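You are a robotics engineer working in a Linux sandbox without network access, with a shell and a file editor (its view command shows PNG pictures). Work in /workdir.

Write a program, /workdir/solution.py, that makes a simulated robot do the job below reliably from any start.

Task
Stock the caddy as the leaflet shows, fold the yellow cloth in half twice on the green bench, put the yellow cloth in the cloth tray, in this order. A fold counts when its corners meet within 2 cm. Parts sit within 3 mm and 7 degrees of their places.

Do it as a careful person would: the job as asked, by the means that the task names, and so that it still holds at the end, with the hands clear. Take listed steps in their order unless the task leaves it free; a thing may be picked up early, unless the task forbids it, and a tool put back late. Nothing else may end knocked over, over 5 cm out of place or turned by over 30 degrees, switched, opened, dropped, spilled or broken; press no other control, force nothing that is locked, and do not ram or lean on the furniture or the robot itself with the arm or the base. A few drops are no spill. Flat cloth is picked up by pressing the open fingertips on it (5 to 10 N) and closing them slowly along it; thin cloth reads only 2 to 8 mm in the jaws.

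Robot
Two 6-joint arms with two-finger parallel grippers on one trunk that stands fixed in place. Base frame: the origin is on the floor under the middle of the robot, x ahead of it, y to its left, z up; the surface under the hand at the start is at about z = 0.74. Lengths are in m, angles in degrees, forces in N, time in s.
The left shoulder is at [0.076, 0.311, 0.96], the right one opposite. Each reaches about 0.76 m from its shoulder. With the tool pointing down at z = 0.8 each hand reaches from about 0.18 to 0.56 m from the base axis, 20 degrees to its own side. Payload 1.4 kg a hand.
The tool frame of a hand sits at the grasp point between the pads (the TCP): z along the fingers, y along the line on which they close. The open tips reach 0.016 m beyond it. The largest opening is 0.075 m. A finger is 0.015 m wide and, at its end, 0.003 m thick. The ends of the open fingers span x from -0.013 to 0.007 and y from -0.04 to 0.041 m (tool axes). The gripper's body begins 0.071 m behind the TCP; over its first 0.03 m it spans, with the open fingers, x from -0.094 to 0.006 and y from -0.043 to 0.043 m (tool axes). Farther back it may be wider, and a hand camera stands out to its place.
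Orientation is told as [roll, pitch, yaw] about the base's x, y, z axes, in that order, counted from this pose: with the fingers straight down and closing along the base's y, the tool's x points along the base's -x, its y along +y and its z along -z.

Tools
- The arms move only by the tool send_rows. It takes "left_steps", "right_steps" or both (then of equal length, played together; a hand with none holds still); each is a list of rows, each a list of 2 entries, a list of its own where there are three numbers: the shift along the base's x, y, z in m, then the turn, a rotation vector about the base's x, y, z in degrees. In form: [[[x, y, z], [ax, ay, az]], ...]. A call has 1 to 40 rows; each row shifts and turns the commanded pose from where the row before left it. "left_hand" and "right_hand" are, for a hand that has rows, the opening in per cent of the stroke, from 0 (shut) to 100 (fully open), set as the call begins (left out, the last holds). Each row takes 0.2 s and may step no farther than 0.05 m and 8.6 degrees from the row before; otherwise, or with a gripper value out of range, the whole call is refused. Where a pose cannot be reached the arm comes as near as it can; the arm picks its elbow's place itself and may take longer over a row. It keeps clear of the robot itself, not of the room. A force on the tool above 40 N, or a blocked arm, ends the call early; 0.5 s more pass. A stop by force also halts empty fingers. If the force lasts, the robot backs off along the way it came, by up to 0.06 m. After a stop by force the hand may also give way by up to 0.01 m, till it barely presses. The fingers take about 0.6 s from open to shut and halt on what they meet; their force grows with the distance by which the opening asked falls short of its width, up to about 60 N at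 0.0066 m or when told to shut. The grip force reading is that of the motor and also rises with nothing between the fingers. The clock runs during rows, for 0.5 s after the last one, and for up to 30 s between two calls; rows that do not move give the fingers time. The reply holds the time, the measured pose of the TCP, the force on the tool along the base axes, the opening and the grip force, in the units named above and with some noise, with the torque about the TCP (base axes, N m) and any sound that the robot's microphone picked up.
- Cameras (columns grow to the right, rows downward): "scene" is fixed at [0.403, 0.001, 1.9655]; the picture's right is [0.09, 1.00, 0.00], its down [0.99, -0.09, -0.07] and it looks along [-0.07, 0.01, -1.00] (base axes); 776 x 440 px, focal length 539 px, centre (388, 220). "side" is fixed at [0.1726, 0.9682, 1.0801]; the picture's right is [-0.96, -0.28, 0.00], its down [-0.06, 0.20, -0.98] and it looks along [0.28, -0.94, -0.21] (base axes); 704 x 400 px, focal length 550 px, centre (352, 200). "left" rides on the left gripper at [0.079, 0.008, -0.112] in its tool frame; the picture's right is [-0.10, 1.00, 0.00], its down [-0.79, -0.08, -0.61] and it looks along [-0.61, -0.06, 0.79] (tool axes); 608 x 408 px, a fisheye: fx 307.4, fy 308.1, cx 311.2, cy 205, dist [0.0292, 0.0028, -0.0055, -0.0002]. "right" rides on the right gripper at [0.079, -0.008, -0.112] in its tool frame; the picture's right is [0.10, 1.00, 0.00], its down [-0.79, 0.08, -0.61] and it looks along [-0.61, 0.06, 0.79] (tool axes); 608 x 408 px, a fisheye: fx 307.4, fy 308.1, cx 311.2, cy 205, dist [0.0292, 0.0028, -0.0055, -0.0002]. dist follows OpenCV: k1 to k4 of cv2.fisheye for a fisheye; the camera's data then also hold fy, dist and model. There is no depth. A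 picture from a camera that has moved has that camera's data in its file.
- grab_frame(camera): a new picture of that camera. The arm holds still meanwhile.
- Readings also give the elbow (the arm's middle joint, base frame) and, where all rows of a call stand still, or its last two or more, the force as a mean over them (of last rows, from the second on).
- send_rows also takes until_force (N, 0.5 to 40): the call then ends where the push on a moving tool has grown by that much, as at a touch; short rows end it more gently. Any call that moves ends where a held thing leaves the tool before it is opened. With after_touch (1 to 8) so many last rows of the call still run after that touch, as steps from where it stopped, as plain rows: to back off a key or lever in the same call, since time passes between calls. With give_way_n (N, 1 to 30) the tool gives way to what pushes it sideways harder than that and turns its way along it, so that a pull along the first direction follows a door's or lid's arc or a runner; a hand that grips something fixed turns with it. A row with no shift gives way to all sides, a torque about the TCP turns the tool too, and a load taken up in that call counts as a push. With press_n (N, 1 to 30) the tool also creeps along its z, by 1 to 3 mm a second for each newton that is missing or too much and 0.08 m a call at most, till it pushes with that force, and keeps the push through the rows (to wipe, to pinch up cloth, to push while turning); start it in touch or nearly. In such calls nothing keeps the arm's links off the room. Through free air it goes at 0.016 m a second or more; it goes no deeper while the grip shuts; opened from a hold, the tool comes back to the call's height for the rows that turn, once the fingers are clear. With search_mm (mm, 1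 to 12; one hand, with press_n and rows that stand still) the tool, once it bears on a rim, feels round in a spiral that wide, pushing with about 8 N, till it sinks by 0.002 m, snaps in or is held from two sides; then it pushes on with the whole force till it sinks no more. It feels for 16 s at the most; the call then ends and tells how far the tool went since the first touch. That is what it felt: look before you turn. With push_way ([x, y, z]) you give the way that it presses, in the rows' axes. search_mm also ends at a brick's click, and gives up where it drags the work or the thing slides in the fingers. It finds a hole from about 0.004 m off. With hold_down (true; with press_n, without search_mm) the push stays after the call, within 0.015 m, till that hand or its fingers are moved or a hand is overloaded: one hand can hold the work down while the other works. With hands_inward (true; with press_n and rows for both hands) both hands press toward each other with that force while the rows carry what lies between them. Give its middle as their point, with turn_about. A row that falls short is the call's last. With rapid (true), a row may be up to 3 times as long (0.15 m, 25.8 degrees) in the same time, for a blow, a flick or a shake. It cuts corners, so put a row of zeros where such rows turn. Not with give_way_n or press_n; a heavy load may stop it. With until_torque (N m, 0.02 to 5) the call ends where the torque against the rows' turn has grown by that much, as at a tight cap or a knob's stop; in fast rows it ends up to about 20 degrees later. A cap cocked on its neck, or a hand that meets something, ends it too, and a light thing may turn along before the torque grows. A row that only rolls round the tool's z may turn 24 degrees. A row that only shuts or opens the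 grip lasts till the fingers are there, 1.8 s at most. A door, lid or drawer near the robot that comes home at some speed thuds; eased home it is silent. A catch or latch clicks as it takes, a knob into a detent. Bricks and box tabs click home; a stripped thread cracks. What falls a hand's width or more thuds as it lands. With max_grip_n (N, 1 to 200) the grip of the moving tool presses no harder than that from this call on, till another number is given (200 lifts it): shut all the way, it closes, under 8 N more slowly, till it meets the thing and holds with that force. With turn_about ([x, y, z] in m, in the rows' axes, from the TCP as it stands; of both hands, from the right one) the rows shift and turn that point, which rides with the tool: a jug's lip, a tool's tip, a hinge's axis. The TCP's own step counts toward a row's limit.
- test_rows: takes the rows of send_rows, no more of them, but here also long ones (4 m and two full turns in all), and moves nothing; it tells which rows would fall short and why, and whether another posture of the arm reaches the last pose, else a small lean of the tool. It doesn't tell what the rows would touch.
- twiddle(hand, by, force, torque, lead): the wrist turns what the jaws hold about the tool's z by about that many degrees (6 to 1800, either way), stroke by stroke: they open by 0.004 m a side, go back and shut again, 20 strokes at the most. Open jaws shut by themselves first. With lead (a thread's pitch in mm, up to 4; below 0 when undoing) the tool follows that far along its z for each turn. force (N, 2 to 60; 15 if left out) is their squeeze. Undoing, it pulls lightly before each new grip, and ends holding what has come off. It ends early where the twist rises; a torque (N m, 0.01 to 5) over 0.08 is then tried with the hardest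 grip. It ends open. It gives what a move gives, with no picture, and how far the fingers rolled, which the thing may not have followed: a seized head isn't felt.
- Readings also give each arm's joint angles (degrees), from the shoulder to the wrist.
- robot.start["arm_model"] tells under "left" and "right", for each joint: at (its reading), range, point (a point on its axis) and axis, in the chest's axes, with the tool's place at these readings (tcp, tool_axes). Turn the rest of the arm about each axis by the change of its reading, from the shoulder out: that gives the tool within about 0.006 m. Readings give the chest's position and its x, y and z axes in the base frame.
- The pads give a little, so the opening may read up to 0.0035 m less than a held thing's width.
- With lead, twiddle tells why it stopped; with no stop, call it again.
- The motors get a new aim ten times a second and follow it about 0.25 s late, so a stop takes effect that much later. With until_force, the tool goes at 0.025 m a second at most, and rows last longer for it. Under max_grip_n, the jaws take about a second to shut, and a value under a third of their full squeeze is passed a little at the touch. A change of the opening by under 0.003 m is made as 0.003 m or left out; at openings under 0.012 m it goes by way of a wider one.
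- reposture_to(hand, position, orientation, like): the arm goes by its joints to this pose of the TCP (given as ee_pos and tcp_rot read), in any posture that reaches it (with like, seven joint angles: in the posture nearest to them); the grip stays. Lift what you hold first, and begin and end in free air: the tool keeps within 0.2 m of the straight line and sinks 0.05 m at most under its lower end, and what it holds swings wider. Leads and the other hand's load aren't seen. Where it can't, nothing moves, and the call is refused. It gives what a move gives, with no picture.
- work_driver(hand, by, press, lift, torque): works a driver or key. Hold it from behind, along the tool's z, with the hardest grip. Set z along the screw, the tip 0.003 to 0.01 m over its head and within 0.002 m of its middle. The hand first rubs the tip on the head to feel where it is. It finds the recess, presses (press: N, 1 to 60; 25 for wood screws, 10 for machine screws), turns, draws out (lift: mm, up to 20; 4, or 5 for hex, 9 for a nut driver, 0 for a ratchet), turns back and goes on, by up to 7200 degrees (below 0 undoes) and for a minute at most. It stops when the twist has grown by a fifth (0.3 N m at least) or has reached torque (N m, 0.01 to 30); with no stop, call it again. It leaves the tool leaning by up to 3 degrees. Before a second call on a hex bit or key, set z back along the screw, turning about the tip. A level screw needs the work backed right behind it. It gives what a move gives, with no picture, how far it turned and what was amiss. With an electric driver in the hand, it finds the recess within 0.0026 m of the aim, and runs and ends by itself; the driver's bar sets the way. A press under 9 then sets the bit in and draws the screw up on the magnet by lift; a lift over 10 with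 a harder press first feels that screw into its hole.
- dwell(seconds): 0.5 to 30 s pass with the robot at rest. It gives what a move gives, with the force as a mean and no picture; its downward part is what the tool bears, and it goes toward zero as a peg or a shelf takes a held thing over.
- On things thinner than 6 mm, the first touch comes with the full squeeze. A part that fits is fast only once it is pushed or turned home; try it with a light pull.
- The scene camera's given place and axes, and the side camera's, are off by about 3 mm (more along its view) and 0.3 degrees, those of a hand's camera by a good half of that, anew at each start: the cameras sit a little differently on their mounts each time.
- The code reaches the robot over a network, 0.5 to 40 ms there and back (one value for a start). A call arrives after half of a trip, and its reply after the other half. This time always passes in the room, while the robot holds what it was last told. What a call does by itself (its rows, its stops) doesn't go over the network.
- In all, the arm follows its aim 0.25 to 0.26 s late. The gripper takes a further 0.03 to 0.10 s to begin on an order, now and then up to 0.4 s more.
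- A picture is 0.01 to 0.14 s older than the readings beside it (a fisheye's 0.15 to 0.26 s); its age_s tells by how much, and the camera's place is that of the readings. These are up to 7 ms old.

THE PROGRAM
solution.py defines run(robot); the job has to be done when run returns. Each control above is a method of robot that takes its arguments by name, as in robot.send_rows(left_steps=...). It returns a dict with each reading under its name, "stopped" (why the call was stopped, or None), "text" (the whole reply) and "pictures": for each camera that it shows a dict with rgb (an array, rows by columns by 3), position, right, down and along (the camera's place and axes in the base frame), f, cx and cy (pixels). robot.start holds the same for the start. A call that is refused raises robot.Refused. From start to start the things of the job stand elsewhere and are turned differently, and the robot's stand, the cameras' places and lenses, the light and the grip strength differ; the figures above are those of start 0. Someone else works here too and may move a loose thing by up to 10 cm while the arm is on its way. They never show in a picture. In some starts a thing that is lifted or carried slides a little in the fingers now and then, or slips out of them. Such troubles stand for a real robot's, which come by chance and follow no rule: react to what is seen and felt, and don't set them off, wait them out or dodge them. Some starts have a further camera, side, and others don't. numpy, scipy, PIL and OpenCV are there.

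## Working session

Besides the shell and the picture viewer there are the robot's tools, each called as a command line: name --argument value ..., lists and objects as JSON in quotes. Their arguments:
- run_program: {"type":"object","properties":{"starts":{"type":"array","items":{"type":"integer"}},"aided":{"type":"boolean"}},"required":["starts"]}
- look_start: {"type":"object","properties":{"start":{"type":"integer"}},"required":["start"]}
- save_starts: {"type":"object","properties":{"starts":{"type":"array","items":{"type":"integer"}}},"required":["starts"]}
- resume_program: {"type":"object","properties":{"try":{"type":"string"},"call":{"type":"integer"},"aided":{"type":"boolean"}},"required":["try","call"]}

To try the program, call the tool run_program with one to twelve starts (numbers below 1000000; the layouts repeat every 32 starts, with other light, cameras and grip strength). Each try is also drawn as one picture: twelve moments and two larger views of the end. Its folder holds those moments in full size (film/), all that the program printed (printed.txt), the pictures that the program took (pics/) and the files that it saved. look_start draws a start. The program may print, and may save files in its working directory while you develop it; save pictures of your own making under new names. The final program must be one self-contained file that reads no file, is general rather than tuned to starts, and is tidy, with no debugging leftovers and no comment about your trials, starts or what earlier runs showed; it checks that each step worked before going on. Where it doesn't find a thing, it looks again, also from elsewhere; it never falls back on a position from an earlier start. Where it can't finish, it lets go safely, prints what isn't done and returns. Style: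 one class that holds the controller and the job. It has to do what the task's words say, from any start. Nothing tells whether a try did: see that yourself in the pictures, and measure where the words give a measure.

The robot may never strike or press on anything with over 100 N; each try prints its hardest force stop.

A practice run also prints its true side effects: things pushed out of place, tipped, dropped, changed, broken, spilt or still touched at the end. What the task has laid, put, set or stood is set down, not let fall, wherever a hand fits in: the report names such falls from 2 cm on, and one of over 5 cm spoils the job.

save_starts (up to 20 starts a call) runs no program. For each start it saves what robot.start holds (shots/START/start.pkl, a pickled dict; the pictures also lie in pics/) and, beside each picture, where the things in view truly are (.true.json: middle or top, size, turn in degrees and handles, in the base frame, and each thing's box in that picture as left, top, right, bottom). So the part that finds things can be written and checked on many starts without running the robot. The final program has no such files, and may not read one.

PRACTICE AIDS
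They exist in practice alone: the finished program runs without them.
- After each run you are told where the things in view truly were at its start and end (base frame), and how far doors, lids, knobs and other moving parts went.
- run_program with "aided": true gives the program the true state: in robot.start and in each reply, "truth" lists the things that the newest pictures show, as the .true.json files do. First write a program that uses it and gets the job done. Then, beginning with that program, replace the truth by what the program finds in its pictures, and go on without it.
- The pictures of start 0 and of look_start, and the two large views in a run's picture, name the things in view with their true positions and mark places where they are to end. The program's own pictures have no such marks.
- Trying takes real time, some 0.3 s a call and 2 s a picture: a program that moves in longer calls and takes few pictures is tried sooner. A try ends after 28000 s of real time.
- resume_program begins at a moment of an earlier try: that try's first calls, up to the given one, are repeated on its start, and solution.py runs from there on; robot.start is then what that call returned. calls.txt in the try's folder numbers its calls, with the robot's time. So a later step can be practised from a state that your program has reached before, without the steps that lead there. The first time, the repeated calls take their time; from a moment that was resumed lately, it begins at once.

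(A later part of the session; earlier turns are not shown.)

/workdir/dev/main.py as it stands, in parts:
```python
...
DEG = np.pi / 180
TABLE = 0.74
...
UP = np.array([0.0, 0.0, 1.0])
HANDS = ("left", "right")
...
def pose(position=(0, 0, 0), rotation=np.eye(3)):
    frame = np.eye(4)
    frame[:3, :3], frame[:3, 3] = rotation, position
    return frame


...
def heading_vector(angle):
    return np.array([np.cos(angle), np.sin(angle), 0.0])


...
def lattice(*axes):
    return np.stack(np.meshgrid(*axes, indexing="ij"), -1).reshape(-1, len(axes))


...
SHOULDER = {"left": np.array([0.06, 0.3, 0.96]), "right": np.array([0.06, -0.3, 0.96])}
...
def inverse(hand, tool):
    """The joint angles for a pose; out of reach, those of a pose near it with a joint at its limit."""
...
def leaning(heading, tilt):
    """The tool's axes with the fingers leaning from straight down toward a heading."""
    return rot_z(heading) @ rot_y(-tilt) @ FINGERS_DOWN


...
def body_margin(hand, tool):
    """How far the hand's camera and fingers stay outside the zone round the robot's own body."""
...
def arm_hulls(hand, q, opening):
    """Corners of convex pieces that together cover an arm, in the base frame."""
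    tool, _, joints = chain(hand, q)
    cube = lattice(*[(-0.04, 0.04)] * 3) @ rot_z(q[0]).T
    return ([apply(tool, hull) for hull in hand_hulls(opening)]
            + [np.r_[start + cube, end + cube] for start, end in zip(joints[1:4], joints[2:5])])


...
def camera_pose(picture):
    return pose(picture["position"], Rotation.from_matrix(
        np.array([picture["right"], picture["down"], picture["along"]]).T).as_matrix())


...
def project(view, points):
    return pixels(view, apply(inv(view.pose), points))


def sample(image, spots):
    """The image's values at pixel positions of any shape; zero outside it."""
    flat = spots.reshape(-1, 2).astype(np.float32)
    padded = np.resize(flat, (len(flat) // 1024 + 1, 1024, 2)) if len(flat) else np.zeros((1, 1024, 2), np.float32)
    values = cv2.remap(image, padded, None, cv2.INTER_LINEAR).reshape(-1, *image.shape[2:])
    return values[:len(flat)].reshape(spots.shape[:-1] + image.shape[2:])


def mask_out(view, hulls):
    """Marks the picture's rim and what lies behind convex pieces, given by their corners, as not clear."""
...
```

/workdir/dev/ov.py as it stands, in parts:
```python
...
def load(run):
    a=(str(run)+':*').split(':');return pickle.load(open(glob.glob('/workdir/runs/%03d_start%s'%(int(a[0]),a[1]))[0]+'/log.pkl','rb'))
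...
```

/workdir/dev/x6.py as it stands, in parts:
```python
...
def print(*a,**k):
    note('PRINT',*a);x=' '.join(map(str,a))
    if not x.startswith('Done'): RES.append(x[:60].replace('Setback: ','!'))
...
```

```bash
cd /workdir/src; cat d_caddy.py
```

```text
    # ---- finding the things

    def look_from_above(self):
        """Parks the arms and brings all that the scene camera shows up to date."""
        self.park(*HANDS)
        seen = self.look("scene")
        for name in KINDS:
            if name in self.things and name not in seen and self.things[name].parent is None:
                self.find(name, within=0.14) or self.find(name)
            elif name not in self.things:
                self.find(name)
            if name == "tray" and self.leaflet is None:
                self.leaflet = find_leaflet(self.view, self.bodies())
                mask_out(self.view, [] if self.leaflet is None else [self.leaflet])
        self.overview = self.view

    def search_for(self, name):
        """Finds a thing that is not where it was: from above, then with a hand from several sides."""
        hand = "right" if name == "tray" else "left"
        last = self.frame(name)[:3, 3] if name in self.things else None
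        if name in ITEMS:
            self.things.pop(name, None)
        if not self.children(hand):
            self.look_from_above()
            if name in self.view.seen or name in ITEMS and self.find(name, lying=True):
                return
        places = [] if last is None else [(last, 0.0), (last, 0.35), (last, -0.35)]
        places += [(SHOULDER[hand] + reach * heading_vector(angle * DEG), 0.0)
                   for reach in (0.3, 0.5) for angle in (30, 0, -20 if hand == "right" else -30)]
        for place, side in places:
            if name in self.peer(hand, place, side) or self.find(name) or name in ITEMS and self.find(name, lying=True):
                return
        raise RuntimeError(f"the {name} is nowhere to be seen")

    def confirm(self, hand, name):
        """Looks with a hand. True if the thing is where it was thought, False if it had to be found anew."""
        lying = not self.upright(name)
        if name in self.look(hand):
            quality = self.view.seen[name].quality
            return name not in ITEMS or quality > 0.7 or not self.find(name, 0.015, lying, better_than=quality + 0.1)
        if not self.find(name, 0.14, lying):
            self.search_for(name)
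        return False

    def upright(self, name):
        return self.frame(name)[2, 2] > 0.9

    # ---- choosing how to hold an item

    def socket(self, name):
        return self.frame("caddy") @ pose(np.r_[ITEMS[name].socket, FLOOR] * MM)

    @staticmethod
    def width(name, grasp):
        """An item's width between the fingers, which grasp it at this pose in its own frame."""
        kind = ITEMS[name]
        return 2 * (kind.half.max() if kind.round else abs(grasp[:2, 1]) @ kind.half)

    def best_placing(self, name, seat, grasp, obstacles):
        """The least strain with which a grasp sets an item on a seat, and the item's turn about its axis for that."""
        spins = [pose(rotation=rot_z(angle * DEG)) for angle in range(0, 360, 10 if ITEMS[name].round else 180)]
        strains = [strain_of("left", seat @ spin @ grasp, self.width(name, grasp) + 8 * MM, obstacles) for spin in spins]
        return min(strains), spins[np.argmin(strains)]

    @staticmethod
    def grasps(name, upright):
        """Groups of grasps in an item's frame, which hold it alike but for its symmetry, each with its strain."""
        kind = ITEMS[name]
        for hold, (tilt, back) in itertools.product(kind.holds, UPRIGHT_GRASPS if upright else LYING_GRASPS):
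            for headings in [np.arange(0, 360, 10)] if kind.round else [(0, 180), (90, 270)]:
                group = [pose((hold * UP - back * np.sign(tilt) * heading_vector(heading * DEG)) * MM,
                              leaning(heading * DEG, tilt * DEG)) for heading in headings]
                if hand_distance(apply(inv(group[0]), kind.points), STROKE).min() > 2 * MM:
                    yield group, (((tilt - 12) / 35) ** 2 if upright else (back / 8) ** 2) + abs(hold - kind.holds[0]) / 8

    def distrust(self, tool):
        """The strain of a grasp that is like one that has failed."""
        return sum(8 * np.exp(-norm(difference(tool, bad) / ([0.03] * 3 + [30 * DEG] * 3)) ** 2) for bad in self.bad_grasps)

    def plan(self, name, start, seat):
        """The least strain with which an item goes from start to seat in one grasp, and that grasp."""
        obstacles = self.obstacles(name)
        best = Bag(strain=np.inf, grasp=None, seat=seat)
        for group, strain in self.grasps(name, min(start[2, 2], seat[2, 2]) > 0.9):
            if strain < best.strain:
                strain += self.best_placing(name, seat, group[0], obstacles)[0]
            if strain < best.strain:
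                opening = self.width(name, group[0]) + 16 * MM
                strains = [strain + strain_of("left", start @ grasp, opening, obstacles) + self.distrust(start @ grasp) for grasp in group]
                if min(strains) < best.strain:
                    best.strain, best.grasp = min(strains), group[np.argmin(strains)]
        return best

    def free_spots(self, name):
        """A few places on the bench, apart from each other, where the left hand has room to set an item down."""
        places = lattice(np.arange(0.2, 0.7, 0.02), np.arange(-0.2, 0.7, 0.02))
        room = np.minimum(room_map(self.overview, "bench")(places) + 0.025, 0.1)
        room = np.minimum(room, cKDTree(self.obstacles(name)[:, :2]).query(places)[0])
        reach = norm(places - SHOULDER["left"][:2], axis=1)
        merit = np.where((room > 0.055) & (places[:, 0] > 0.25) & (reach < 0.5), room - 0.3 * abs(reach - 0.36), -1)
        spots = []
        while len(spots) < 3 and merit.max() > -1:
            spots.append(np.r_[places[merit.argmax()], 0])
            merit[norm(places - spots[-1][:2], axis=1) < 0.1] = -1
        return spots

    def stopovers(self, name, lying=False):
        """Poses on the bench, each with the strain that it takes to get the item from there into its socket."""
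        options = []
        for spot in self.free_spots(name):
            standing = [shifted(frame, spot) for frame in resting(ITEMS[name], False)[::4]]
            standing = [(seat, self.plan(name, seat, self.socket(name)).strain) for seat in standing]
            if lying:
                seat, strain = min(standing, key=lambda option: option[1])
                laid = [shifted(frame, spot) for frame in resting(ITEMS[name], True)[::3]]
                standing = [(frame, strain + self.plan(name, frame, seat).strain) for frame in laid]
            options += [option for option in standing if option[1] < np.inf]
        return options

    def route(self, name):
        """The next move of an item: into its socket if that is easy, else to a stopover on the bench."""
        start = self.frame(name)
        direct = self.plan(name, start, self.socket(name))
        moves = [(direct.strain, Bag(grasp=direct.grasp, seat=None))] if self.upright(name) else []
        for lying in (False,) if self.upright(name) else (False, True):
            if min((strain for strain, _ in moves), default=np.inf) > (8 if self.upright(name) else 30):
                for seat, onward in self.stopovers(name, lying):
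                    move = self.plan(name, start, seat)
                    moves.append((move.strain + onward + 4, move))
        strain, move = min(moves, key=lambda option: option[0], default=(np.inf, None))
        if strain == np.inf:
            raise RuntimeError(f"there is no way to take hold of the {name}")
        return move

    # ---- stocking the caddy

    def pick(self, name, grasp):
        """Takes an item off the bench. False if it has moved meanwhile, so that the grasp must be chosen anew."""
        def goal(height):
            return shifted(self.frame(name) @ grasp, height * UP)

        width, planned = self.width(name, grasp), goal(0)
        self.grip({"left": width + 16 * MM})
        self.bad_grasps.append(planned)
        self.travel({"left": goal(0.075)})
        for height in (0.04, 0.0):
            if not self.confirm("left", name) or norm(goal(0)[:3, 3] - planned[:3, 3]) > 0.012:
                self.bad_grasps.pop()
                return False
            self.move({"left": goal(height)}, pace=0.015)
        for _ in range(3):
            if name not in self.look("left"):
                raise RuntimeError(f"the {name} is not between the fingers")
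            if norm(goal(0)[:3, 3] - self.frame("left")[:3, 3]) < 3.5 * MM:
                break
            self.move({"left": goal(0)})
        self.grip({"left": 0}, force=ITEMS[name].squeeze, rows=5)
        if not 0.7 * width - 2 * MM < self.arms["left"].gap < width + 5 * MM:
            raise RuntimeError(f"the fingers did not close on the {name}")
        self.bad_grasps.pop()
        self.attach(name)
        self.look("left")
        self.move({"left": shifted(self.frame("left"), 0.03 * UP)}, pace=0.015)
        self.check_hold(name)
        return True

    def attach(self, name):
        """From now on the item rides with the left hand, whose pads have centred and squared it."""
        def local(errors):
            return inv(self.frame("left", errors)) @ self.frame(name, errors)

        kind, gap, closing, change = ITEMS[name], self.arms["left"].gap, self.held(name)[:3, 1], np.eye(len(self.errors))
        squash = pose(rotation=np.eye(3) - max(1 - (gap + MM) / self.width(name, self.held(name)), 0) * np.outer(closing, closing))
        change[self.slot[name]] = self.sensitivity(local, name, "left")
        self.things[name] = Bag(parent="left", local=local(self.errors), squash=squash, gap=gap, quality=0, touched=False, tries=0)
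        self.errors[self.slot[name]], self.doubt = 0, change @ self.doubt @ change.T
        shoves = np.array([np.r_[3 * MM * closing, 0, 0, 0], np.r_[0, 0, 0, 3 * DEG * np.cross(closing, UP)],
                           np.r_[0, 0, 0, 4 * DEG * UP * (not kind.round)]])
        self.loosen(name, shoves.T @ shoves + self.sliding_doubt(name, 0.5 * MM, DEG))
        for point in [0 * UP, kind.height * UP] + [0.03 * np.cross(np.round(closing), UP)] * (not kind.round):
            self.learn(lambda errors: apply(local(errors), point)[1], 0.4 * MM, name)

    def check_hold(self, name):
        """Looks with the left hand, makes sure that it still holds the item, and gives the names of the things seen."""
        seen = self.look("left")
        if self.arms["left"].gap < self.things[name].gap - (6 if name in seen else 2.5) * MM:
            raise RuntimeError(f"the {name} has slipped")
        return seen

    def let_go(self, name, parent, seat):
        """Opens the fingers from an item that rests on a seat, and draws them up."""
        self.grip({"left": self.width(name, self.held(name)) + 8 * MM}, rows=3)
        self.enter(name, parent, seat, resting_doubt(seat, (0.7 if parent else 3) * MM, 1 * DEG))
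        self.move({"left": shifted(self.frame("left"), 0.06 * UP)}, pace=0.015)

    def set_down(self, name, seat=None):
        """Sets the held item on the bench: on the seat if it can, else where it is easiest to carry on from."""
        def options():
            yield [] if seat is None else [(seat, 0)]
            yield self.stopovers(name)
            yield self.stopovers(name, lying=True)
            yield [(shifted(frame, spot), 9 * lying) for spot in self.free_spots(name)
                   for lying in (False, True) for frame in resting(ITEMS[name], lying)[::3]]

        for seats in options():
            placings = [(*self.best_placing(name, place, self.held(name), self.obstacles()), place, onward) for place, onward in seats]
            strain, spin, place, _ = min(placings, key=lambda placing: placing[0] + placing[3], default=[np.inf] * 4)
            if strain < np.inf:
                break
        else:
            raise RuntimeError(f"there is no room to set the {name} down")
        self.travel({"left": shifted(place @ spin, 0.045 * UP) @ self.held(name)})
        for height in (0.02, 0.006, -0.002):
            self.check_hold(name)
            self.move({"left": shifted(place @ spin, height * UP) @ self.held(name)}, pace=0.008)
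        self.check_hold(name)
        self.let_go(name, None, shifted(place @ spin, (self.frame(name) - place)[:3, 3] * (1, 1, 0)))

    @staticmethod
    def entry(name, lean):
        """An item's poses in its socket's frame as it goes in with its top leaning: low edge first, to the wall, then upright."""
        toward = unit(lean) if ITEMS[name].round else np.sign(lean)
        edge = toward * np.r_[ITEMS[name].foot, 0]
        return [pose(edge + (RIM - FLOOR + height) * MM * UP - inset * MM * toward, turn(share * np.cross(UP, lean))) @ pose(-edge)
                for inset, height, share in ENTRY]

    def leans(self, name, spin):
        """The ways to lean the held item into its socket, the easiest first."""
        kind, grasp, obstacles, options = ITEMS[name], spin @ self.held(name), self.obstacles(), []
        steepest = np.r_[np.arccos(kind.foot / (kind.foot + SOCKET_PLAY)), 0]
        ways = (grasp[:3, 1] * (1, 1, 0)) @ np.array([rot_z(k * np.pi / 4) for k in range(8)]) if kind.round else lattice((-1, 1), (-1, 1), [0])
        for share, way in itertools.product((0.6, 0.35), ways):
            lean = share * steepest * way
            strain = max(strain_of("left", self.socket(name) @ step @ grasp, self.arms["left"].gap, obstacles) for step in self.entry(name, lean)[1:5:2])
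            options += [(strain + 20 * (0.6 - share), lean)] if strain < np.inf else []
        return [lean for _, lean in sorted(options, key=lambda option: option[0])] or [1e-3 * ways[0]]

    def lower(self, name, steps, pace):
        """Takes the held item through poses in its socket's frame, and gives how high its foot then is above the floor."""
        self.carry({"left": [self.socket(name) @ step @ self.held(name) for step in steps]}, pace=pace)
        for _ in range(2):
            self.check_hold(name)
            if "caddy" not in self.view.missed:
                return self.frame(name)[2, 3] - self.socket(name)[2, 3]
            self.note_reply(self.robot.dwell(seconds=0.5))
            self.loosen("caddy", resting_doubt(self.frame("caddy"), 3 * MM, 1.5 * DEG, tipping=0))
        raise RuntimeError("the caddy has been moved")

    def thread(self, name, spin, lean):
        """Tries once to bring the held item's foot into its socket. If it stays outside, lifts it off the rim."""
        steps = [step @ spin for step in self.entry(name, lean)]
        self.lower(name, steps[:1], 0.012)
        self.lower(name, steps[1:2], 0.008)
        self.things[name].touched = True
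        if self.lower(name, steps[2:], 0.004) < (RIM - FLOOR - 6) * MM and name in self.view.seen:
            return True
        self.lower(name, [shifted(spin, (RIM - FLOOR + 15) * MM * UP)], 0.012)
        return False

    def insert(self, name):
        """Puts the held item into its socket, or on the bench if that cannot be done with this hold."""
        thing = self.things[name]
        thing.tries += 1
        for searched in (False, True):
            strain, spin = self.best_placing(name, self.socket(name), self.held(name), self.obstacles())
            if strain == np.inf or thing.tries > 3 or not thing.quality:
                return self.set_down(name)
            self.travel({"left": shifted(self.socket(name) @ spin, (RIM - FLOOR + 30) * MM * UP) @ self.held(name)})
            if "caddy" in self.check_hold(name) or searched or self.confirm("left", "caddy"):
                break
        for attempt in range(5):
            if strain_of("left", self.socket(name) @ spin @ self.held(name), self.arms["left"].gap, self.obstacles()) == np.inf:
                return
            leans = self.leans(name, spin)
            if self.thread(name, spin, leans[attempt % len(leans)]):
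                break
        else:
            thing.tries += 2
            raise RuntimeError(f"the {name} does not enter its socket")
        if not any(self.lower(name, [shifted(spin, -push * UP)], 0.007) < spare
                   for push, spare in ((0.002, 0.002), (0.005, 0.003), (0.008, 0.008))):
            raise RuntimeError(f"the {name} does not reach the bottom of its socket")
        self.let_go(name, "caddy", self.socket(name) @ spin)
        if name not in self.look("left") and name in self.view.missed:
            self.trace(name)

    def stocked(self, name):
        return name in self.children("caddy")

    def trace(self, name):
        """Finds out where an item that has left the fingers is: in its socket, or somewhere on the bench."""
        self.enter(name, "caddy", self.socket(name), resting_doubt(self.socket(name), 0.7 * MM, 1 * DEG))
        for side in (0, 0.4, -0.4):
            self.peer("left", self.socket(name)[:3, 3], side)
            if convincing(self.view.seen.get(name), 0.45):
                return
        self.search_for(name)

    def regain(self, name):
        """After a setback: lifts the hand clear, and finds out whether it still holds the item or where that is."""
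        arm, carried = self.arms["left"], name in self.children("left")
        if carried:
            self.grip({"left": 0}, force=ITEMS[name].squeeze, rows=8, fumbling=True)
        if not carried or arm.gap < 3 * MM:
            self.grip({"left": max(arm.gap + 12 * MM, 0.03)})
        elif arm.gap < self.things[name].gap - 2.5 * MM:
            vars(self.things[name]).update(gap=arm.gap, squash=np.eye(4), quality=0)
        if self.frame("left")[2, 3] < TABLE + 0.19:
            self.move({"left": shifted(self.frame("left"), 0.04 * UP)}, pace=0.015)
        if carried and not arm.opening:
            self.check_hold(name)
        elif carried or self.stocked(name) or name not in self.things:
            self.trace(name)

    def stock(self, name):
        """Brings an item into its socket from wherever it is."""
        upset = False
        for _ in range(14):
            try:
                if self.setbacks[name] > 5:
                    break
                if upset:
                    self.regain(name)
                upset = False
                if name not in self.things:
                    self.search_for(name)
                if self.stocked(name):
                    return
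                if self.children("left"):
                    self.insert(name)
                    continue
                move = self.route(name)
                if self.pick(name, move.grasp) and move.seat is not None:
                    self.set_down(name, move.seat)
            except RuntimeError as trouble:
                print(f"Setback: {trouble}.")
                upset = True
                self.setbacks[name] += 1 if name in self.things else 3
        if self.children("left"):
            self.set_down(name)

    def stock_caddy(self):
        """Stocks the caddy in the leaflet's steps. Within a step the far sockets come first, which leaves most room."""
        self.look_from_above()
        for name in KINDS:
            if name not in self.things:
                self.attempt(self.search_for, name)
        if "caddy" not in self.things:
            raise RuntimeError("the caddy is missing")
        for side in (0.3, -0.3):
            self.peer("left", self.frame("caddy")[:3, 3], side)
        for _ in range(2):
            if all(map(self.stocked, ITEMS)):
                return
            for step in LEAFLET_STEPS:
                for name in sorted(step, key=lambda name: -norm(self.socket(name)[:2, 3] - SHOULDER["left"][:2])):
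                    self.stock(name)
            self.look_from_above()
            for name in [name for name in self.children("caddy") if name not in self.view.seen]:
                self.attempt(self.trace, name)
        missing = [name for name in ITEMS if not self.stocked(name)]
        if missing:
            raise RuntimeError("it lacks the " + " and the ".join(missing))
```

```bash
cd /workdir; cat > dev/pk.py <<'E'
import json,glob,re
from PIL import Image
for f in('a_geometry','b_vision'): exec(open('/workdir/src/%s.py'%f).read())
D={}
for f in glob.glob('runs/*/pics/000_scene.json')+glob.glob('shots/*/pics/*scene.json'):
    s=int(re.search(r'(?:start|shots/)(\d+)',f).group(1));D[s]=json.load(open(f))
area=lattice(np.arange(0.24,0.66,0.02),np.arange(-0.5,0.6,0.02),[TABLE])
def parked(hand,h): return pose(SHOULDER[hand] + 0.23 * heading_vector(h) + 0.02 * UP,leaning(h, 10 * DEG))
H={'left':(80,100,120,135,55),'right':(-52,-30,-10)}
out=[]
for s,j in D.items():
    row=[]
    for hand in HANDS:
      for h in H[hand]:
        v=Bag(clear=np.ones((440,776),np.uint8),pose=camera_pose(j),focal=np.array([j['f']]*2),centre=np.array([j['cx'],j['cy']]),fisheye=None)
        base=sample(cv2.erode(v.clear, np.ones((9, 9), np.uint8), borderValue=0),project(v,area)).mean()
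        mask_out(v,arm_hulls(hand,inverse(hand,parked(hand,h*DEG)),0.05))
        row.append(round(100*(base-sample(v.clear,project(v,area)).mean())))
    out.append((max(row[0],row[5]),s,row,round(base*100),np.round(j['position'],2)))
for o in sorted(out,key=lambda o:-o[0])[:16]: print(o[1:])
print([ (h,round(body_margin('left',parked('left',h*DEG)),3)) for h in H['left']])
E
OMP_NUM_THREADS=1 python dev/pk.py; python - <<'E'
import pickle
s=pickle.load(open('/workdir/shots/28/start.pkl','rb'))
print([ (j['range']) for j in s['arm_model']['left']['joints']] if 'joints' in s['arm_model']['left'] else s['arm_model']['left'])
E
```

```text
(1063, [63, 35, 14, 16, 59, 0, 0, 0], 100, array([-0.22,  1.1 ,  1.57]))
(27, [0, 0, 0, 0, 0, 7, 13, 14], 100, array([-0.07, -0.44,  2.2 ]))
(1117, [0, 0, 0, 0, 0, 5, 11, 12], 100, array([-0.02, -0.43,  2.21]))
(733, [0, 0, 0, 0, 0, 4, 10, 11], 100, array([-0.02, -0.37,  2.23]))
(1021, [0, 0, 0, 0, 0, 3, 9, 11], 100, array([-0.03, -0.32,  2.24]))
(967, [0, 0, 0, 0, 0, 2, 8, 10], 100, array([ 0.04, -0.33,  2.19]))
(610, [0, 0, 0, 0, 0, 2, 9, 11], 99, array([ 0.02, -0.34,  2.13]))
(7, [0, 0, 0, 0, 0, 1, 6, 10], 100, array([ 0.05, -0.26,  2.21]))
(39, [0, 0, 0, 0, 0, 1, 7, 9], 99, array([ 0.13, -0.41,  2.17]))
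(770, [1, 0, 0, 1, 5, 0, 0, 1], 100, array([-0.02,  0.26,  1.85]))
(131, [1, 0, 0, 0, 5, 0, 0, 5], 100, array([-0.08,  0.22,  2.17]))
(487, [0, 0, 0, 0, 0, 1, 6, 10], 100, array([ 0.04, -0.23,  2.22]))
(829, [0, 0, 0, 0, 0, 1, 4, 13], 100, array([-0.04, -0.14,  1.89]))
(903, [0, 0, 0, 0, 0, 1, 6, 8], 100, array([ 0.1 , -0.29,  2.2 ]))
(198, [0, 0, 0, 0, 0, 1, 9, 14], 100, array([ 0.07, -0.31,  1.84]))
(673, [0, 0, 0, 0, 0, 0, 0, 0], 100, array([ 0.75, -0.08,  1.89]))
[(80, np.float64(0.018)), (100, np.float64(0.018)), (120, np.float64(0.018)), (135, np.float64(0.018)), (55, np.float64(0.018))]
{'at': [8.14, 11.04, 0.0, 81.85, 86.5, 90.39, 8.08], 'range': [[-148.0, 173.0], [-88.0, 118.0], [0.0, 0.0], [2.0, 175.0], [-88.0, 88.0], [2.0, 178.0], [-118.0, 118.0]], 'point': [[0.06, 0.3, -0.0409], [0.0798, 0.2971, 0.0], [0.0798, 0.2971, 0.0], [0.1298, 0.29, 0.2591], [0.375, 0.2549, 0.3067], [0.4149, 0.2492, 0.2332], [0.3762, 0.255, 0.1974]], 'axis': [[0.0, 0.0, -1.0], [0.1416, 0.9899, 0.0], [0.0, 0.0, 0.0], [0.1416, 0.9899, 0.0], [0.1416, 0.9899, 0.0], [0.9899, -0.1416, 0.0109], [-0.0117, -0.0052, 0.9999]], 'slides': [False, False, False, False, False, False, False], 'tcp': [0.3338, 0.2557, 0.0659], 'tool_axes': [[-0.9999, 0.0011, -0.0117], [0.0011, 1.0, 0.0052], [0.0117, 0.0052, -0.9999]]}
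```

```bash
cd /workdir/dev; OMP_NUM_THREADS=1 timeout 300 python tab9.py 052 053 054 055 2>&1 | awk '{for(i=1;i<=NF;i++) if($i=="g"){ if($(i+2)<3.0||$(i+3)<2.65||$(i+1)>7) print}}' | cut -c1-200
```

```text
52: 771 h 0 L 298 299 v  3  1 a 16 27 (  1 -1) s 11 26 (  0 -1) tip 22 20 g 0 2.0 2.2 z [24  1  1 31] F  5,-48 41,-62  3, 1 =74
52: 807 h 0 L 298 299 v  3  2 a 14 19 ( -0  0) s 24 25 (-10  1) tip 18 11 g 0 2.8 4.8 z [24 15 11 34] F 15,-2 23,15  4,28 =32
53: 867 h 0 L 293 293 v -1  2 s  2 11 ( -0  0) a 12 30 ( -1  0) s 25 34 (  1  1) tip 18 20 g 0 2.9 2.6 z [31 24 24 34] F  8,-5 10,-5  2,-1 =12
53: 898 h 0 L 296 298 v  1  3 s  6  2 (  1  1) a 15 19 (  1  1) s 25 27 (  2  1) tip 18 14 g 0 3.6 2.4 z [23 19 21 30] F  7,-1  9, 6  2,10 =13
53: 903 h 0 L 298 300 v  3  0 s  3 12 (  2  0) a 10 29 (  1  1) s 19 31 ( -1  1) tip 18 17 g 0 2.8 2.8 z [28 27  4 31] F  4, 2 31,-23  5, 7 =38
53: 925 h 0 L 294 295 v  2  4 s -4 10 ( -2 -0) a  4 27 ( -2 -1) s  5 26 ( -2 -1) tip 18 20 g 0 2.5 2.9 z [24 10 11 39] F 96,32 101,45 73,64 =110
53: 931 h 0 L 297 299 v  3  3 s  4 13 (  1 -0) a 16 30 (  1 -0) s 16 31 (  0 -0) tip 21 20 g 0 2.7 2.5 z [22 17 15 27] F 11,-1 16,-7  9,-1 =17
53: 935 h 0 L 298 298 v  4  2 s  7 14 (  0 -0) a 18 27 ( -1  1) s 21 29 ( -1  2) tip 20 14 g 0 2.0 3.1 z [32 30  7 32] F  6, 2 29,-43  5, 0 =52
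53: 957 h 0 L 299 299 v  2  2 s  9 11 (  0  0) a 19 29 (  0 -1) s 22 39 ( -1 -7) tip 20 19 g 0 2.8 2.8 z [31 29  8 35] F  6,-0 30,-21  8,-3 =37
54:1021 h 0 L 294 295 v  5 -2 s 14  6 ( -4 -0) a 27 18 ( -4  1) s 53 24 (-14 -2) u 23  6 (-12  3) tip 14 43 g 4.6 4.0 2.1
54:1026 h 0 L 296 296 v  2  1 s -8 15 (  0 -0) a -8 15 ( -0  0) s 13 14 ( -2 -1) u -10 15 ( -1 -2) tip  7 15 g 3.0 2.0 3.2
54:1031 h 0 L 299 299 v -0  3 s -2 11 (  1  0) a  2 17 (  0 -1) s 13 28 ( -0 -1) u -4 16 ( -6  1) tip 13 42 g 13.5 4.0 3.3
54:1031 h 0 L 295 296 v -0  2 s  6 13 (  1  0) a  7 13 (  1 -0) s 22 35 ( -8  0) u -2 11 ( -9  1) tip  4 18 g 12.5 7.3 2.6
54:1031 h 0 L 295 296 v -1  2 s  4 16 (  0  0) a 13 24 (  0  0) s 30 45 (  0  2) tip 13 42 g 5.0 4.0 2.6 z [26 21 31 36] F 11,-3  6,-6  5,-4 =11
54:1053 h 0 L 298 299 v  3  4 s  3 16 (  0 -0) a  4 25 (  0 -1) s 16 27 ( -4 -3) u  7  9 ( -1 -9) tip 15 43 g 12.5 4.2 3.2
54: 963 h 0 L 287 288 v -1  1 s  1 -4 (  1 -1) a  2 -4 (  1 -1) s 30 10 (  1 -2) u 10 -13 (  1 -1) tip  5 16 g 14.0 8.4 3.2
54: 967 h 0 L 300 300 v  2  0 s  5 17 ( -2  0) a 13 31 ( -1  1) s 29 51 ( -1  3) u  1 31 (  0  3) tip 11 42 g 5.0 4.1 2.6
54: 967 h 0 L 296 295 v  1 -0 s  8 12 (  0  0) a  8 13 (  1 -1) s 26 27 ( -1 -1) u  7  5 ( -2 -2) tip  7 13 g 8.8 8.6 2.6
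54: 994 h 0 L 295 294 v  2  1 s  9 13 (  0 -1) a  9 13 (  0 -0) s 14 13 ( -2  0) u -12 15 ( -2  0) tip  9 18 g 4.1 2.9 3.5
54: 994 h 0 L 297 296 v  2  0 s 11 13 (  0 -1) a 16 19 (  0 -1) s 33 30 ( -3 -1) tip 16 43 g 4.6 3.8 2.6 z [26 20 19 30] F 12,-2 14,-4  7, 4 =15
54: 995 h 0 L 298 299 v  4  1 s  7 10 (  1 -1) a 13 15 (  0 -1) s 30 31 ( -1  0) u -1 32 ( -1  0) tip 16 40 g 4.6 3.6 2.6
54: 995 h 0 L 287 289 v  2  0 s  8 -5 ( -0 -1) a  8 -2 ( -0 -1) s 29  8 ( -2 -3) u -3  8 ( -5 -4) tip  8 18 g 13.2 4.0 3.3
55:1058 h45 L 299 298 v  3  2 s  9 14 (  0 -1) a 17 22 ( -1 -1) s 30 39 ( -4 -1) u 22 14 ( -5 -1) tip 11 42 g 5.6 4.3 2.5
55:1091 h57 L 298 298 v  2  0 s  6 16 (  0 -1) a 16 25 (  1  0) s 20 38 (  0  0) u  2 18 (  0  1) tip 14 33 g 5.3 4.0 2.2
55:1095 h57 L 299 298 v  3  2 s 13 -5 ( -1 -0) a 26 11 ( -1 -1) s 35 24 ( -2  1) u 31  4 ( -1  6) tip 12 31 g 9.1 4.7 2.3
55:1122 h57 L 297 295 v  0 -1 s  8 17 ( -1  0) a 15 28 ( -1  0) s 23 36 ( -4  1) tip 13 35 g 4.3 3.6 2.6 z [25 20 18 28] F  9,-4 14,-9  6,-2 =17
```

```bash
cd /workdir; grep -n "blower" runs/051_start753/log.txt | cut -c1-200 | head -20; grep -n "SOCK\|PRINT\|SLID" runs/051_start753/log.txt | cut -c1-200; ls runs/051_start753/film | head -20
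```

```text
7:[4 6] find air blower () {} True [324.7 196.9 740. ] ['air 0.95/0.92/1.1']
66:[77 107] == route air blower tilt 10 None 0.6s
72:[88 120] << pick ('air blower',) True gap 34.7
74:[90 124]      at air blower [-0.2 -2.3 52. ] tip 0.4 F [-1.   1.6 -0.2]
76:[92 126]      at air blower [ 0.1 -1.8 40.4] tip 11.1 F [ 6.2 -1.6 -1.2]
78:[94 127]      at air blower [ 2.1 -0.7 32.6] tip 11.7 F [-1.  -0.4  1.3]
80:[96 131]      at air blower [-0.3 -0.3 10.4] tip 0.1 F [-3.9  1.4 -1. ]
82:[98 133]      at air blower [ 0.5 -0.7  1.5] tip 0.1 F [ 0.2 -0.4  3.6]
83:[100 138] << let_go ('air blower',) None gap 50.4
85:[101 138] << insert ('air blower',) None gap 50.4
153:PRINT Done: stock the caddy.
168:[191 266] SLIDE 5.4 [ 420. -100.] 0
202:[229 347] SLIDE 5.9 [420. -40.] 0
208:[236 375] SLIDE 4.1 [400. -40.] 0
236:PRINT Setback: the fingers did not get all layers of the cloth.
266:PRINT Setback: the fingers did not get all layers of the cloth.
300:PRINT Done: fold the cloth in half twice.
306:[387 607] SLIDE 4.2 [ 614.4 -152.9] 59
346:PRINT Setback: the fingers do not get hold of the folded cloth.
377:PRINT Done: put the cloth in its tray.
378:RES A SOCK ok !the fingers did not get all layers of the cloth. !the fingers did not get all layers of the cloth. FOLD2 31 LAUNCH 30 !the fingers do not get hold of the folded cloth. TRAY 31 FOLD2
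00_0s.png
01_51s.png
02_87s.png
03_143s.png
04_213s.png
05_309s.png
06_375s.png
07_490s.png
08_527s.png
09_607s.png
10_698s.png
11_735s.png
```

```bash
cd /workdir/runs/051_start753; python - <<'E'
import pickle,numpy as np
L=pickle.load(open('log.pkl','rb'))
n=0;last=None
for k,kw,r in L:
    if k=='state': continue
    n+=1
    t=r.get('truth') if isinstance(r,dict) else None
    if not t: continue
    for o in t:
        if 'blower' in o.get('name',''):
            m=np.array(o.get('middle',o.get('top')))
            if last is None or np.linalg.norm(m-last)>0.002: print(n,k,r.get('time'),m)
            last=m
E
sed -n 286,378p log.txt | cut -c1-150
```

```text
1 start 0.0 None
[362 554] look right 1.9s cad 0.63/0.42/1.4
[362 554] SIGHT right 7 [225.  -84.2] [ 500.5 -148. ] [533.2 -11.3] [255.4  57.8]
[364 559] CLOTH touch [[256, 62, 741], [532, -8, 741], [525, -6, 743], [273, 60, 742]] l [389, 10, 743] roll -0.3 d [-142, 143, 136, -125] r [366, -94
[365 564] CLOTH tent [[271, 63, 741], [525, -6, 741], [517, -4, 743], [287, 60, 742]] top 0.771
[366 565] CLOTH eased [[269, 63, 741], [522, -4, 741], [515, -2, 743], [285, 61, 742]] top 0.773
[370 569] CLOTH arch [[268, 55, 741], [513, -11, 741], [506, -8, 743], [284, 54, 742]] top 0.79
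[371 574] CLOTH soft [[288, 60, 741], [508, -7, 742], [496, -1, 743], [304, 57, 742]] top 0.791
[372 576] PINCH left soft 0 firm 4.2 [-1.9  2.3  0.8] right soft 0 firm 3.5 [ 0.3  0.2 -1.9]
[374 576] CLOTH pinched [[288, 60, 741], [508, -7, 742], [495, 0, 743], [305, 57, 742]] l [391, 1, 753] roll 0.7 d [-115, 115, 100, -98] r [363, -93, 
[377 583] CLOTH lifted [[567, 19, 766], [601, 8, 768], [607, 16, 785], [567, 20, 783]] top 0.924
[379 589] CLOTH laid [[533, 7, 742], [541, 21, 741], [524, 32, 747], [515, 26, 747]] top 0.835
[385 605] look scene 1.3s cad 0.78/0.73/0.7; tra 0.76/0.76/1.5; tis 0.75/0.75/1.4; dro! 0.63/0.23/1.6; air 0.59/0.56/2.3; fin 0.88/0.73/1.0; swa! 0.72
[385 605] SIGHT scene 8 [423.8  69.8] [346.6 -68.2] [ 493.5 -115. ] [542.8  26.3]
[385 605] SPANS [149.7 140.4]
PRINT Done: fold the cloth in half twice.
[387 607] look scene 1.2s cad 0.78/0.73/0.6; tra 0.76/0.76/1.5; tis 0.76/0.76/1.5; dro! 0.63/0.24/1.6; air 0.53/0.49/2.2; fin 0.86/0.71/0.9; swa! 0.75
[387 607] SIGHT scene 8 [423.6  69.7] [346.6 -68.2] [ 493.3 -115. ] [542.8  26.5]
[387 607] CLOTH FOLD2 [[522, 7, 741], [535, 21, 742], [521, 35, 744], [504, 25, 741]] top 0.795
  S FOLD2 [[13, 7, -1], [-5, 14, 0], [-12, -4, 2], [4, -16, -1]] 31 top 0.795
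[387 607] HERE inf [444.3 -29.6] 22
[387 607] SLIDE 4.2 [ 614.4 -152.9] 59
[394 629] look scene 1.3s cad 0.78/0.73/0.7; tra 0.77/0.77/1.4; tis 0.74/0.74/1.2; dro! 0.62/0.22/1.5; air 0.55/0.52/2.1; fin 0.85/0.70/0.9; swa! 0.74
[394 629] SIGHT scene 8 [522.4 -81.9] [ 550.4 -237.6] [ 694.4 -188.2] [649.1 -45.4]
[394 629] CLOTH LAUNCH [[643, -70, 741], [645, -50, 742], [625, -47, 744], [618, -65, 741]] top 0.787
  S LAUNCH [[14, 7, -1], [-5, 14, 0], [-13, -5, 2], [3, -16, -1]] 31 top 0.787
[394 629] HERE 2.3 [ 603.6 -147.1] 60
[394 629] PLAN3 2.3 (2, 13, 269, -2, 12, 30)
[397 636] look right 1.5s tra 0.69/0.69/1.7
[397 636] SIGHT right 8 [525.1 -81.9] [ 550.5 -239.6] [ 691.9 -189.1] [647.8 -49.4]
[399 637] look right 1.5s tra 0.63/0.63/1.5
[399 637] SIGHT right 7 [530.1 -75.7] [ 548.2 -241.1] [ 689.9 -189.4] [646.8 -52.5]
[401 639] look right 2.0s tra 0.60/0.60/1.7
[401 639] SIGHT right 7 [534.6 -74.6] [ 546.5 -240.6] [ 689.3 -190.1] [646.5 -53.2]
[402 641] CLOTH touch [[643, -70, 741], [645, -50, 742], [625, -47, 744], [618, -65, 741]] r [545, -227, 745] roll 8.4 d [183, 201, 192, 173] top 0.78
  S touch [[14, 7, -1], [-5, 14, 0], [-13, -5, 2], [3, -16, -1]] 31 top 0.787
[408 652] PINCH 0.0
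[409 652] CLOTH pinched [[647, -64, 741], [650, -46, 741], [630, -45, 744], [621, -60, 741]] r [555, -204, 742] roll 9.0 d [165, 182, 173, 155] top 0.
  S pinched [[12, 7, -1], [-5, 14, -1], [-10, -5, 2], [2, -17, -1]] 32 top 0.793
[414 657] look right 1.7s tra 0.67/0.67/1.2
[414 657] SIGHT right 8 [535.3 -73.9] [ 546.4 -239. ] [ 687.  -184.1] [648.  -50.5]
[416 659] look right 1.4s tra 0.59/0.59/1.1
[416 659] SIGHT right 7 [535.1 -68.9] [ 546.1 -236.8] [ 686.8 -184.9] [648.9 -51.7]
[418 660] look right 1.5s tra 0.57/0.57/1.0
[418 660] SIGHT right 6 [536.4 -69.4] [ 546.3 -236.9] [ 686.6 -184.9] [648.9 -50.7]
[419 662] CLOTH touch [[651, -52, 741], [654, -34, 741], [634, -34, 744], [625, -48, 741]] r [547, -222, 744] roll 8.0 d [197, 213, 203, 186] top 0.77
  S touch [[12, 7, -1], [-5, 15, -1], [-9, -5, 2], [2, -17, -1]] 32 top 0.778
[425 669] PINCH 0.0
[426 669] CLOTH pinched [[653, -51, 741], [656, -33, 741], [636, -32, 744], [627, -46, 741]] r [555, -197, 740] roll 8.2 d [174, 191, 181, 164] top 0.
  S pinched [[12, 7, -1], [-4, 14, -1], [-10, -5, 2], [2, -17, -1]] 32 top 0.773
[431 674] look right 1.6s tra 0.61/0.61/0.9
[431 674] SIGHT right 8 [537.6 -69.6] [ 547.  -235.4] [ 685.8 -182.9] [650.4 -47.2]
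[433 676] look right 1.5s tra 0.57/0.57/1.0
[433 676] SIGHT right 7 [538.  -64.8] [ 547.1 -233.8] [ 685.5 -183.1] [651.4 -48. ]
[435 677] look right 1.4s tra 0.57/0.57/0.7
[435 677] SIGHT right 6 [539.1 -65.1] [ 547.4 -233.8] [ 685.4 -183. ] [651.  -47.2]
[436 680] CLOTH touch [[658, -41, 741], [662, -23, 741], [642, -22, 744], [633, -36, 741]] r [548, -215, 742] roll 7.9 d [204, 221, 211, 195] top 0.77
  S touch [[12, 7, -1], [-5, 15, -1], [-10, -5, 2], [2, -17, -1]] 32 top 0.775
[442 686] PINCH 0.0
[443 686] CLOTH pinched [[658, -41, 741], [662, -23, 741], [642, -22, 744], [633, -36, 741]] r [559, -191, 737] roll 7.6 d [178, 195, 186, 169] top 0.
  S pinched [[12, 7, -1], [-5, 15, -1], [-10, -5, 2], [2, -17, -1]] 32 top 0.775
PRINT Setback: the fingers do not get hold of the folded cloth.
[450 698] look scene 1.3s cad 0.78/0.73/0.8; tra 0.75/0.75/1.7; tis 0.76/0.76/1.0; dro! 0.64/0.24/1.4; air 0.56/0.52/2.0; fin 0.85/0.70/1.0; swa! 0.73
[450 698] SIGHT scene 7 [534.5 -34.2] [ 564.2 -191.4] [ 708.5 -153. ] [675.9  -6.8]
[450 698] CLOTH TRAY [[665, -27, 741], [669, -9, 741], [649, -7, 744], [640, -22, 741]] top 0.776
  S TRAY [[12, 7, -1], [-4, 14, -1], [-10, -5, 2], [2, -17, -1]] 32 top 0.776
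[450 698] INSIDE 252.534084016927
[452 699] look scene 1.3s cad 0.77/0.72/0.7; tra 0.76/0.76/1.5; tis 0.75/0.75/1.2; dro! 0.63/0.24/1.5; air 0.56/0.52/1.8; fin 0.86/0.71/0.9; swa! 0.75
[452 699] SIGHT scene 7 [534.7 -34.2] [ 563.6 -191.5] [ 708.5 -153. ] [675.9  -7. ]
[452 699] CLOTH FOLD2 [[665, -27, 741], [669, -9, 741], [649, -7, 744], [640, -22, 741]] top 0.776
  S FOLD2 [[12, 7, -1], [-4, 14, -1], [-10, -5, 2], [2, -17, -1]] 32 top 0.776
[452 699] HERE 3.8 [ 619.8 -102.8] 58
[452 699] PLAN3 3.8 (5, 14, 315, -2, 12, 30)
[455 705] look right 1.8s tra 0.52/0.52/0.5
[455 705] SIGHT right 8 [533.9 -36.2] [ 571.3 -189.7] [ 702.1 -155.5] [675.3  -9.5]
[457 707] look right 1.5s tra 0.51/0.51/1.3
[457 707] SIGHT right 8 [533.8 -36. ] [ 574.4 -188. ] [ 702.  -156.5] [674.2 -10.9]
[459 708] look right 1.7s tra 0.52/0.52/0.7
[459 708] SIGHT right 7 [536.6 -34.3] [ 574.3 -186.6] [ 701.4 -157.5] [673.3 -12.1]
[460 711] CLOTH touch [[665, -29, 741], [670, -11, 741], [650, -9, 744], [640, -23, 741]] r [573, -175, 743] roll 8.1 d [171, 188, 180, 163] top 0.776
  S touch [[12, 7, -1], [-4, 15, -1], [-10, -4, 2], [2, -17, -1]] 32 top 0.776
[466 717] PINCH 2.4
[467 717] CLOTH pinched [[672, -33, 741], [678, -15, 741], [652, -16, 746], [647, -24, 741]] r [587, -153, 744] roll 9.6 d [144, 162, 149, 139] top 0.
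  S pinched [[12, 8, -1], [-5, 17, -1], [-7, -9, 4], [0, -15, -1]] 32 top 0.782
[468 717] look scene 1.2s cad 0.76/0.71/0.5; tra 0.75/0.75/1.7; tis 0.78/0.78/0.8; dro! 0.63/0.23/1.6; air 0.56/0.52/1.8; fin 0.90/0.74/1.1; swa! 0.75
[471 728] CLOTH open [[519, -296, 745], [549, -325, 745], [523, -328, 749], [482, -287, 747]] top 0.783
  S open [[-13, 4, -2], [22, 26, -2], [20, 0, 2], [-30, -30, 0]] 77 top 0.783
[475 734] look scene 1.3s cad 0.77/0.72/0.6; tra 0.76/0.56/1.4; tis 0.77/0.77/0.7; dro! 0.64/0.24/1.4; air 0.56/0.52/1.7; fin 0.85/0.70/0.8; swa! 0.71
[475 734] SIGHT scene 8 [ 558.6 -470.4] [ 554.6 -325.8] [ 398.  -281.2] [ 414.2 -477.4]
[475 734] CLOTH TRAY [[519, -296, 745], [548, -326, 745], [523, -328, 749], [482, -287, 747]] top 0.783
  S TRAY [[-13, 4, -2], [23, 25, -2], [19, 1, 2], [-30, -30, 0]] 77 top 0.783
[475 734] INSIDE -0.05724833853305855
PRINT Done: put the cloth in its tray.
RES A SOCK ok !the fingers did not get all layers of the cloth. !the fingers did not get all layers of the cloth. FOLD2 31 LAUNCH 30 !the fingers do nTraceback (most recent call last):
  File "<stdin>", line 12, in <module>
TypeError: unsupported operand type(s) for -: 'NoneType' and 'NoneType'
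```

```bash
cd /workdir/runs/051_start753; grep -n "look scene" log.txt | sed -E 's/^([0-9]+):(\[[0-9]+ [0-9]+\]).*(air!? [0-9.\/]+).*/\1 \2 \3/' | cut -c1-60; sed -n 83,92p log.txt | cut -c1-220; python -c "
from PIL import Image
import glob
fs=sorted(glob.glob('pics/*scene.png'));print(fs)
"
```

```text
2:[4 6] look scene 1.6s 
148 [175 242] air 0.91/0.89/1.1
154 [181 254] air 0.89/0.88/0.9
164 [191 266] air 0.89/0.88/0.8
169 [198 292] air 0.90/0.88/0.9
194 [227 346] air 0.90/0.88/0.8
197 [229 347] air 0.89/0.88/0.7
203 [236 375] air 0.89/0.88/0.7
209 [243 402] air 0.89/0.88/0.7
237 [282 461] air 0.89/0.88/0.7
240 [284 462] air 0.88/0.87/0.6
267 [328 526] air 0.89/0.87/0.6
270 [330 527] air 0.89/0.87/0.6
297 [385 605] air 0.59/0.56/2.3
301 [387 607] air 0.53/0.49/2.2
307 [394 629] air 0.55/0.52/2.1
347 [450 698] air 0.56/0.52/2.0
352 [452 699] air 0.56/0.52/1.8
369 [468 717] air 0.56/0.52/1.8
372 [475 734] air 0.56/0.52/1.7
[100 138] << let_go ('air blower',) None gap 50.4
[101 138] look left 1.9s cad 0.73/0.71/1.0; tis 0.85/0.84/1.2; dro 0.76/0.68/2.2; air 0.80/0.79/3.8
[101 138] << insert ('air blower',) None gap 50.4
[101 138] == route finger cot jar tilt 32 None 1.0s
[104 143] look left 2.9s cad 0.68/0.60/1.6; dro 0.80/0.63/1.8; air 0.82/0.82/0.3; fin 0.74/0.73/1.8; swa 0.82/0.81/2.1; ins 0.72/0.72/0.6
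[106 145] look left 1.8s cad 0.65/0.52/1.1; dro 0.77/0.68/1.1; fin 0.71/0.70/0.7; swa 0.80/0.80/1.6; ins 0.71/0.70/2.5
[108 147] look left 1.8s cad 0.64/0.49/1.1; tis 0.73/0.61/0.9; dro 0.81/0.67/1.4; fin 0.71/0.68/1.7; swa 0.74/0.74/1.4; ins 0.70/0.68/2.4
[110 149] look left 1.8s cad 0.64/0.51/1.3; tis 0.74/0.61/0.9; dro 0.79/0.67/1.5; fin 0.72/0.66/1.2; swa 0.73/0.73/1.3; ins 0.72/0.70/1.3
[112 151] look left 1.9s cad 0.65/0.50/1.0; dro 0.76/0.68/0.6; fin 0.69/0.63/0.3; swa 0.79/0.78/1.5; ins 0.72/0.72/1.5
[112 151] << pick ('finger cot jar',) True gap 38.1
['pics/000_scene.png', 'pics/005_scene.png', 'pics/204_scene.png', 'pics/210_scene.png', 'pics/220_scene.png', 'pics/228_scene.png', 'pics/260_scene.png', 'pics/262_scene.png', 'pics/270_scene.png', 'pics/278_scene.png', 'pics/319_scene.png', 'pics/321_scene.png', 'pics/367_scene.png', 'pics/369_scene.png', 'pics/426_scene.png', 'pics/428_scene.png', 'pics/435_scene.png', 'pics/492_scene.png', 'pics/494_scene.png', 'pics/510_scene.png', 'pics/517_scene.png']
```

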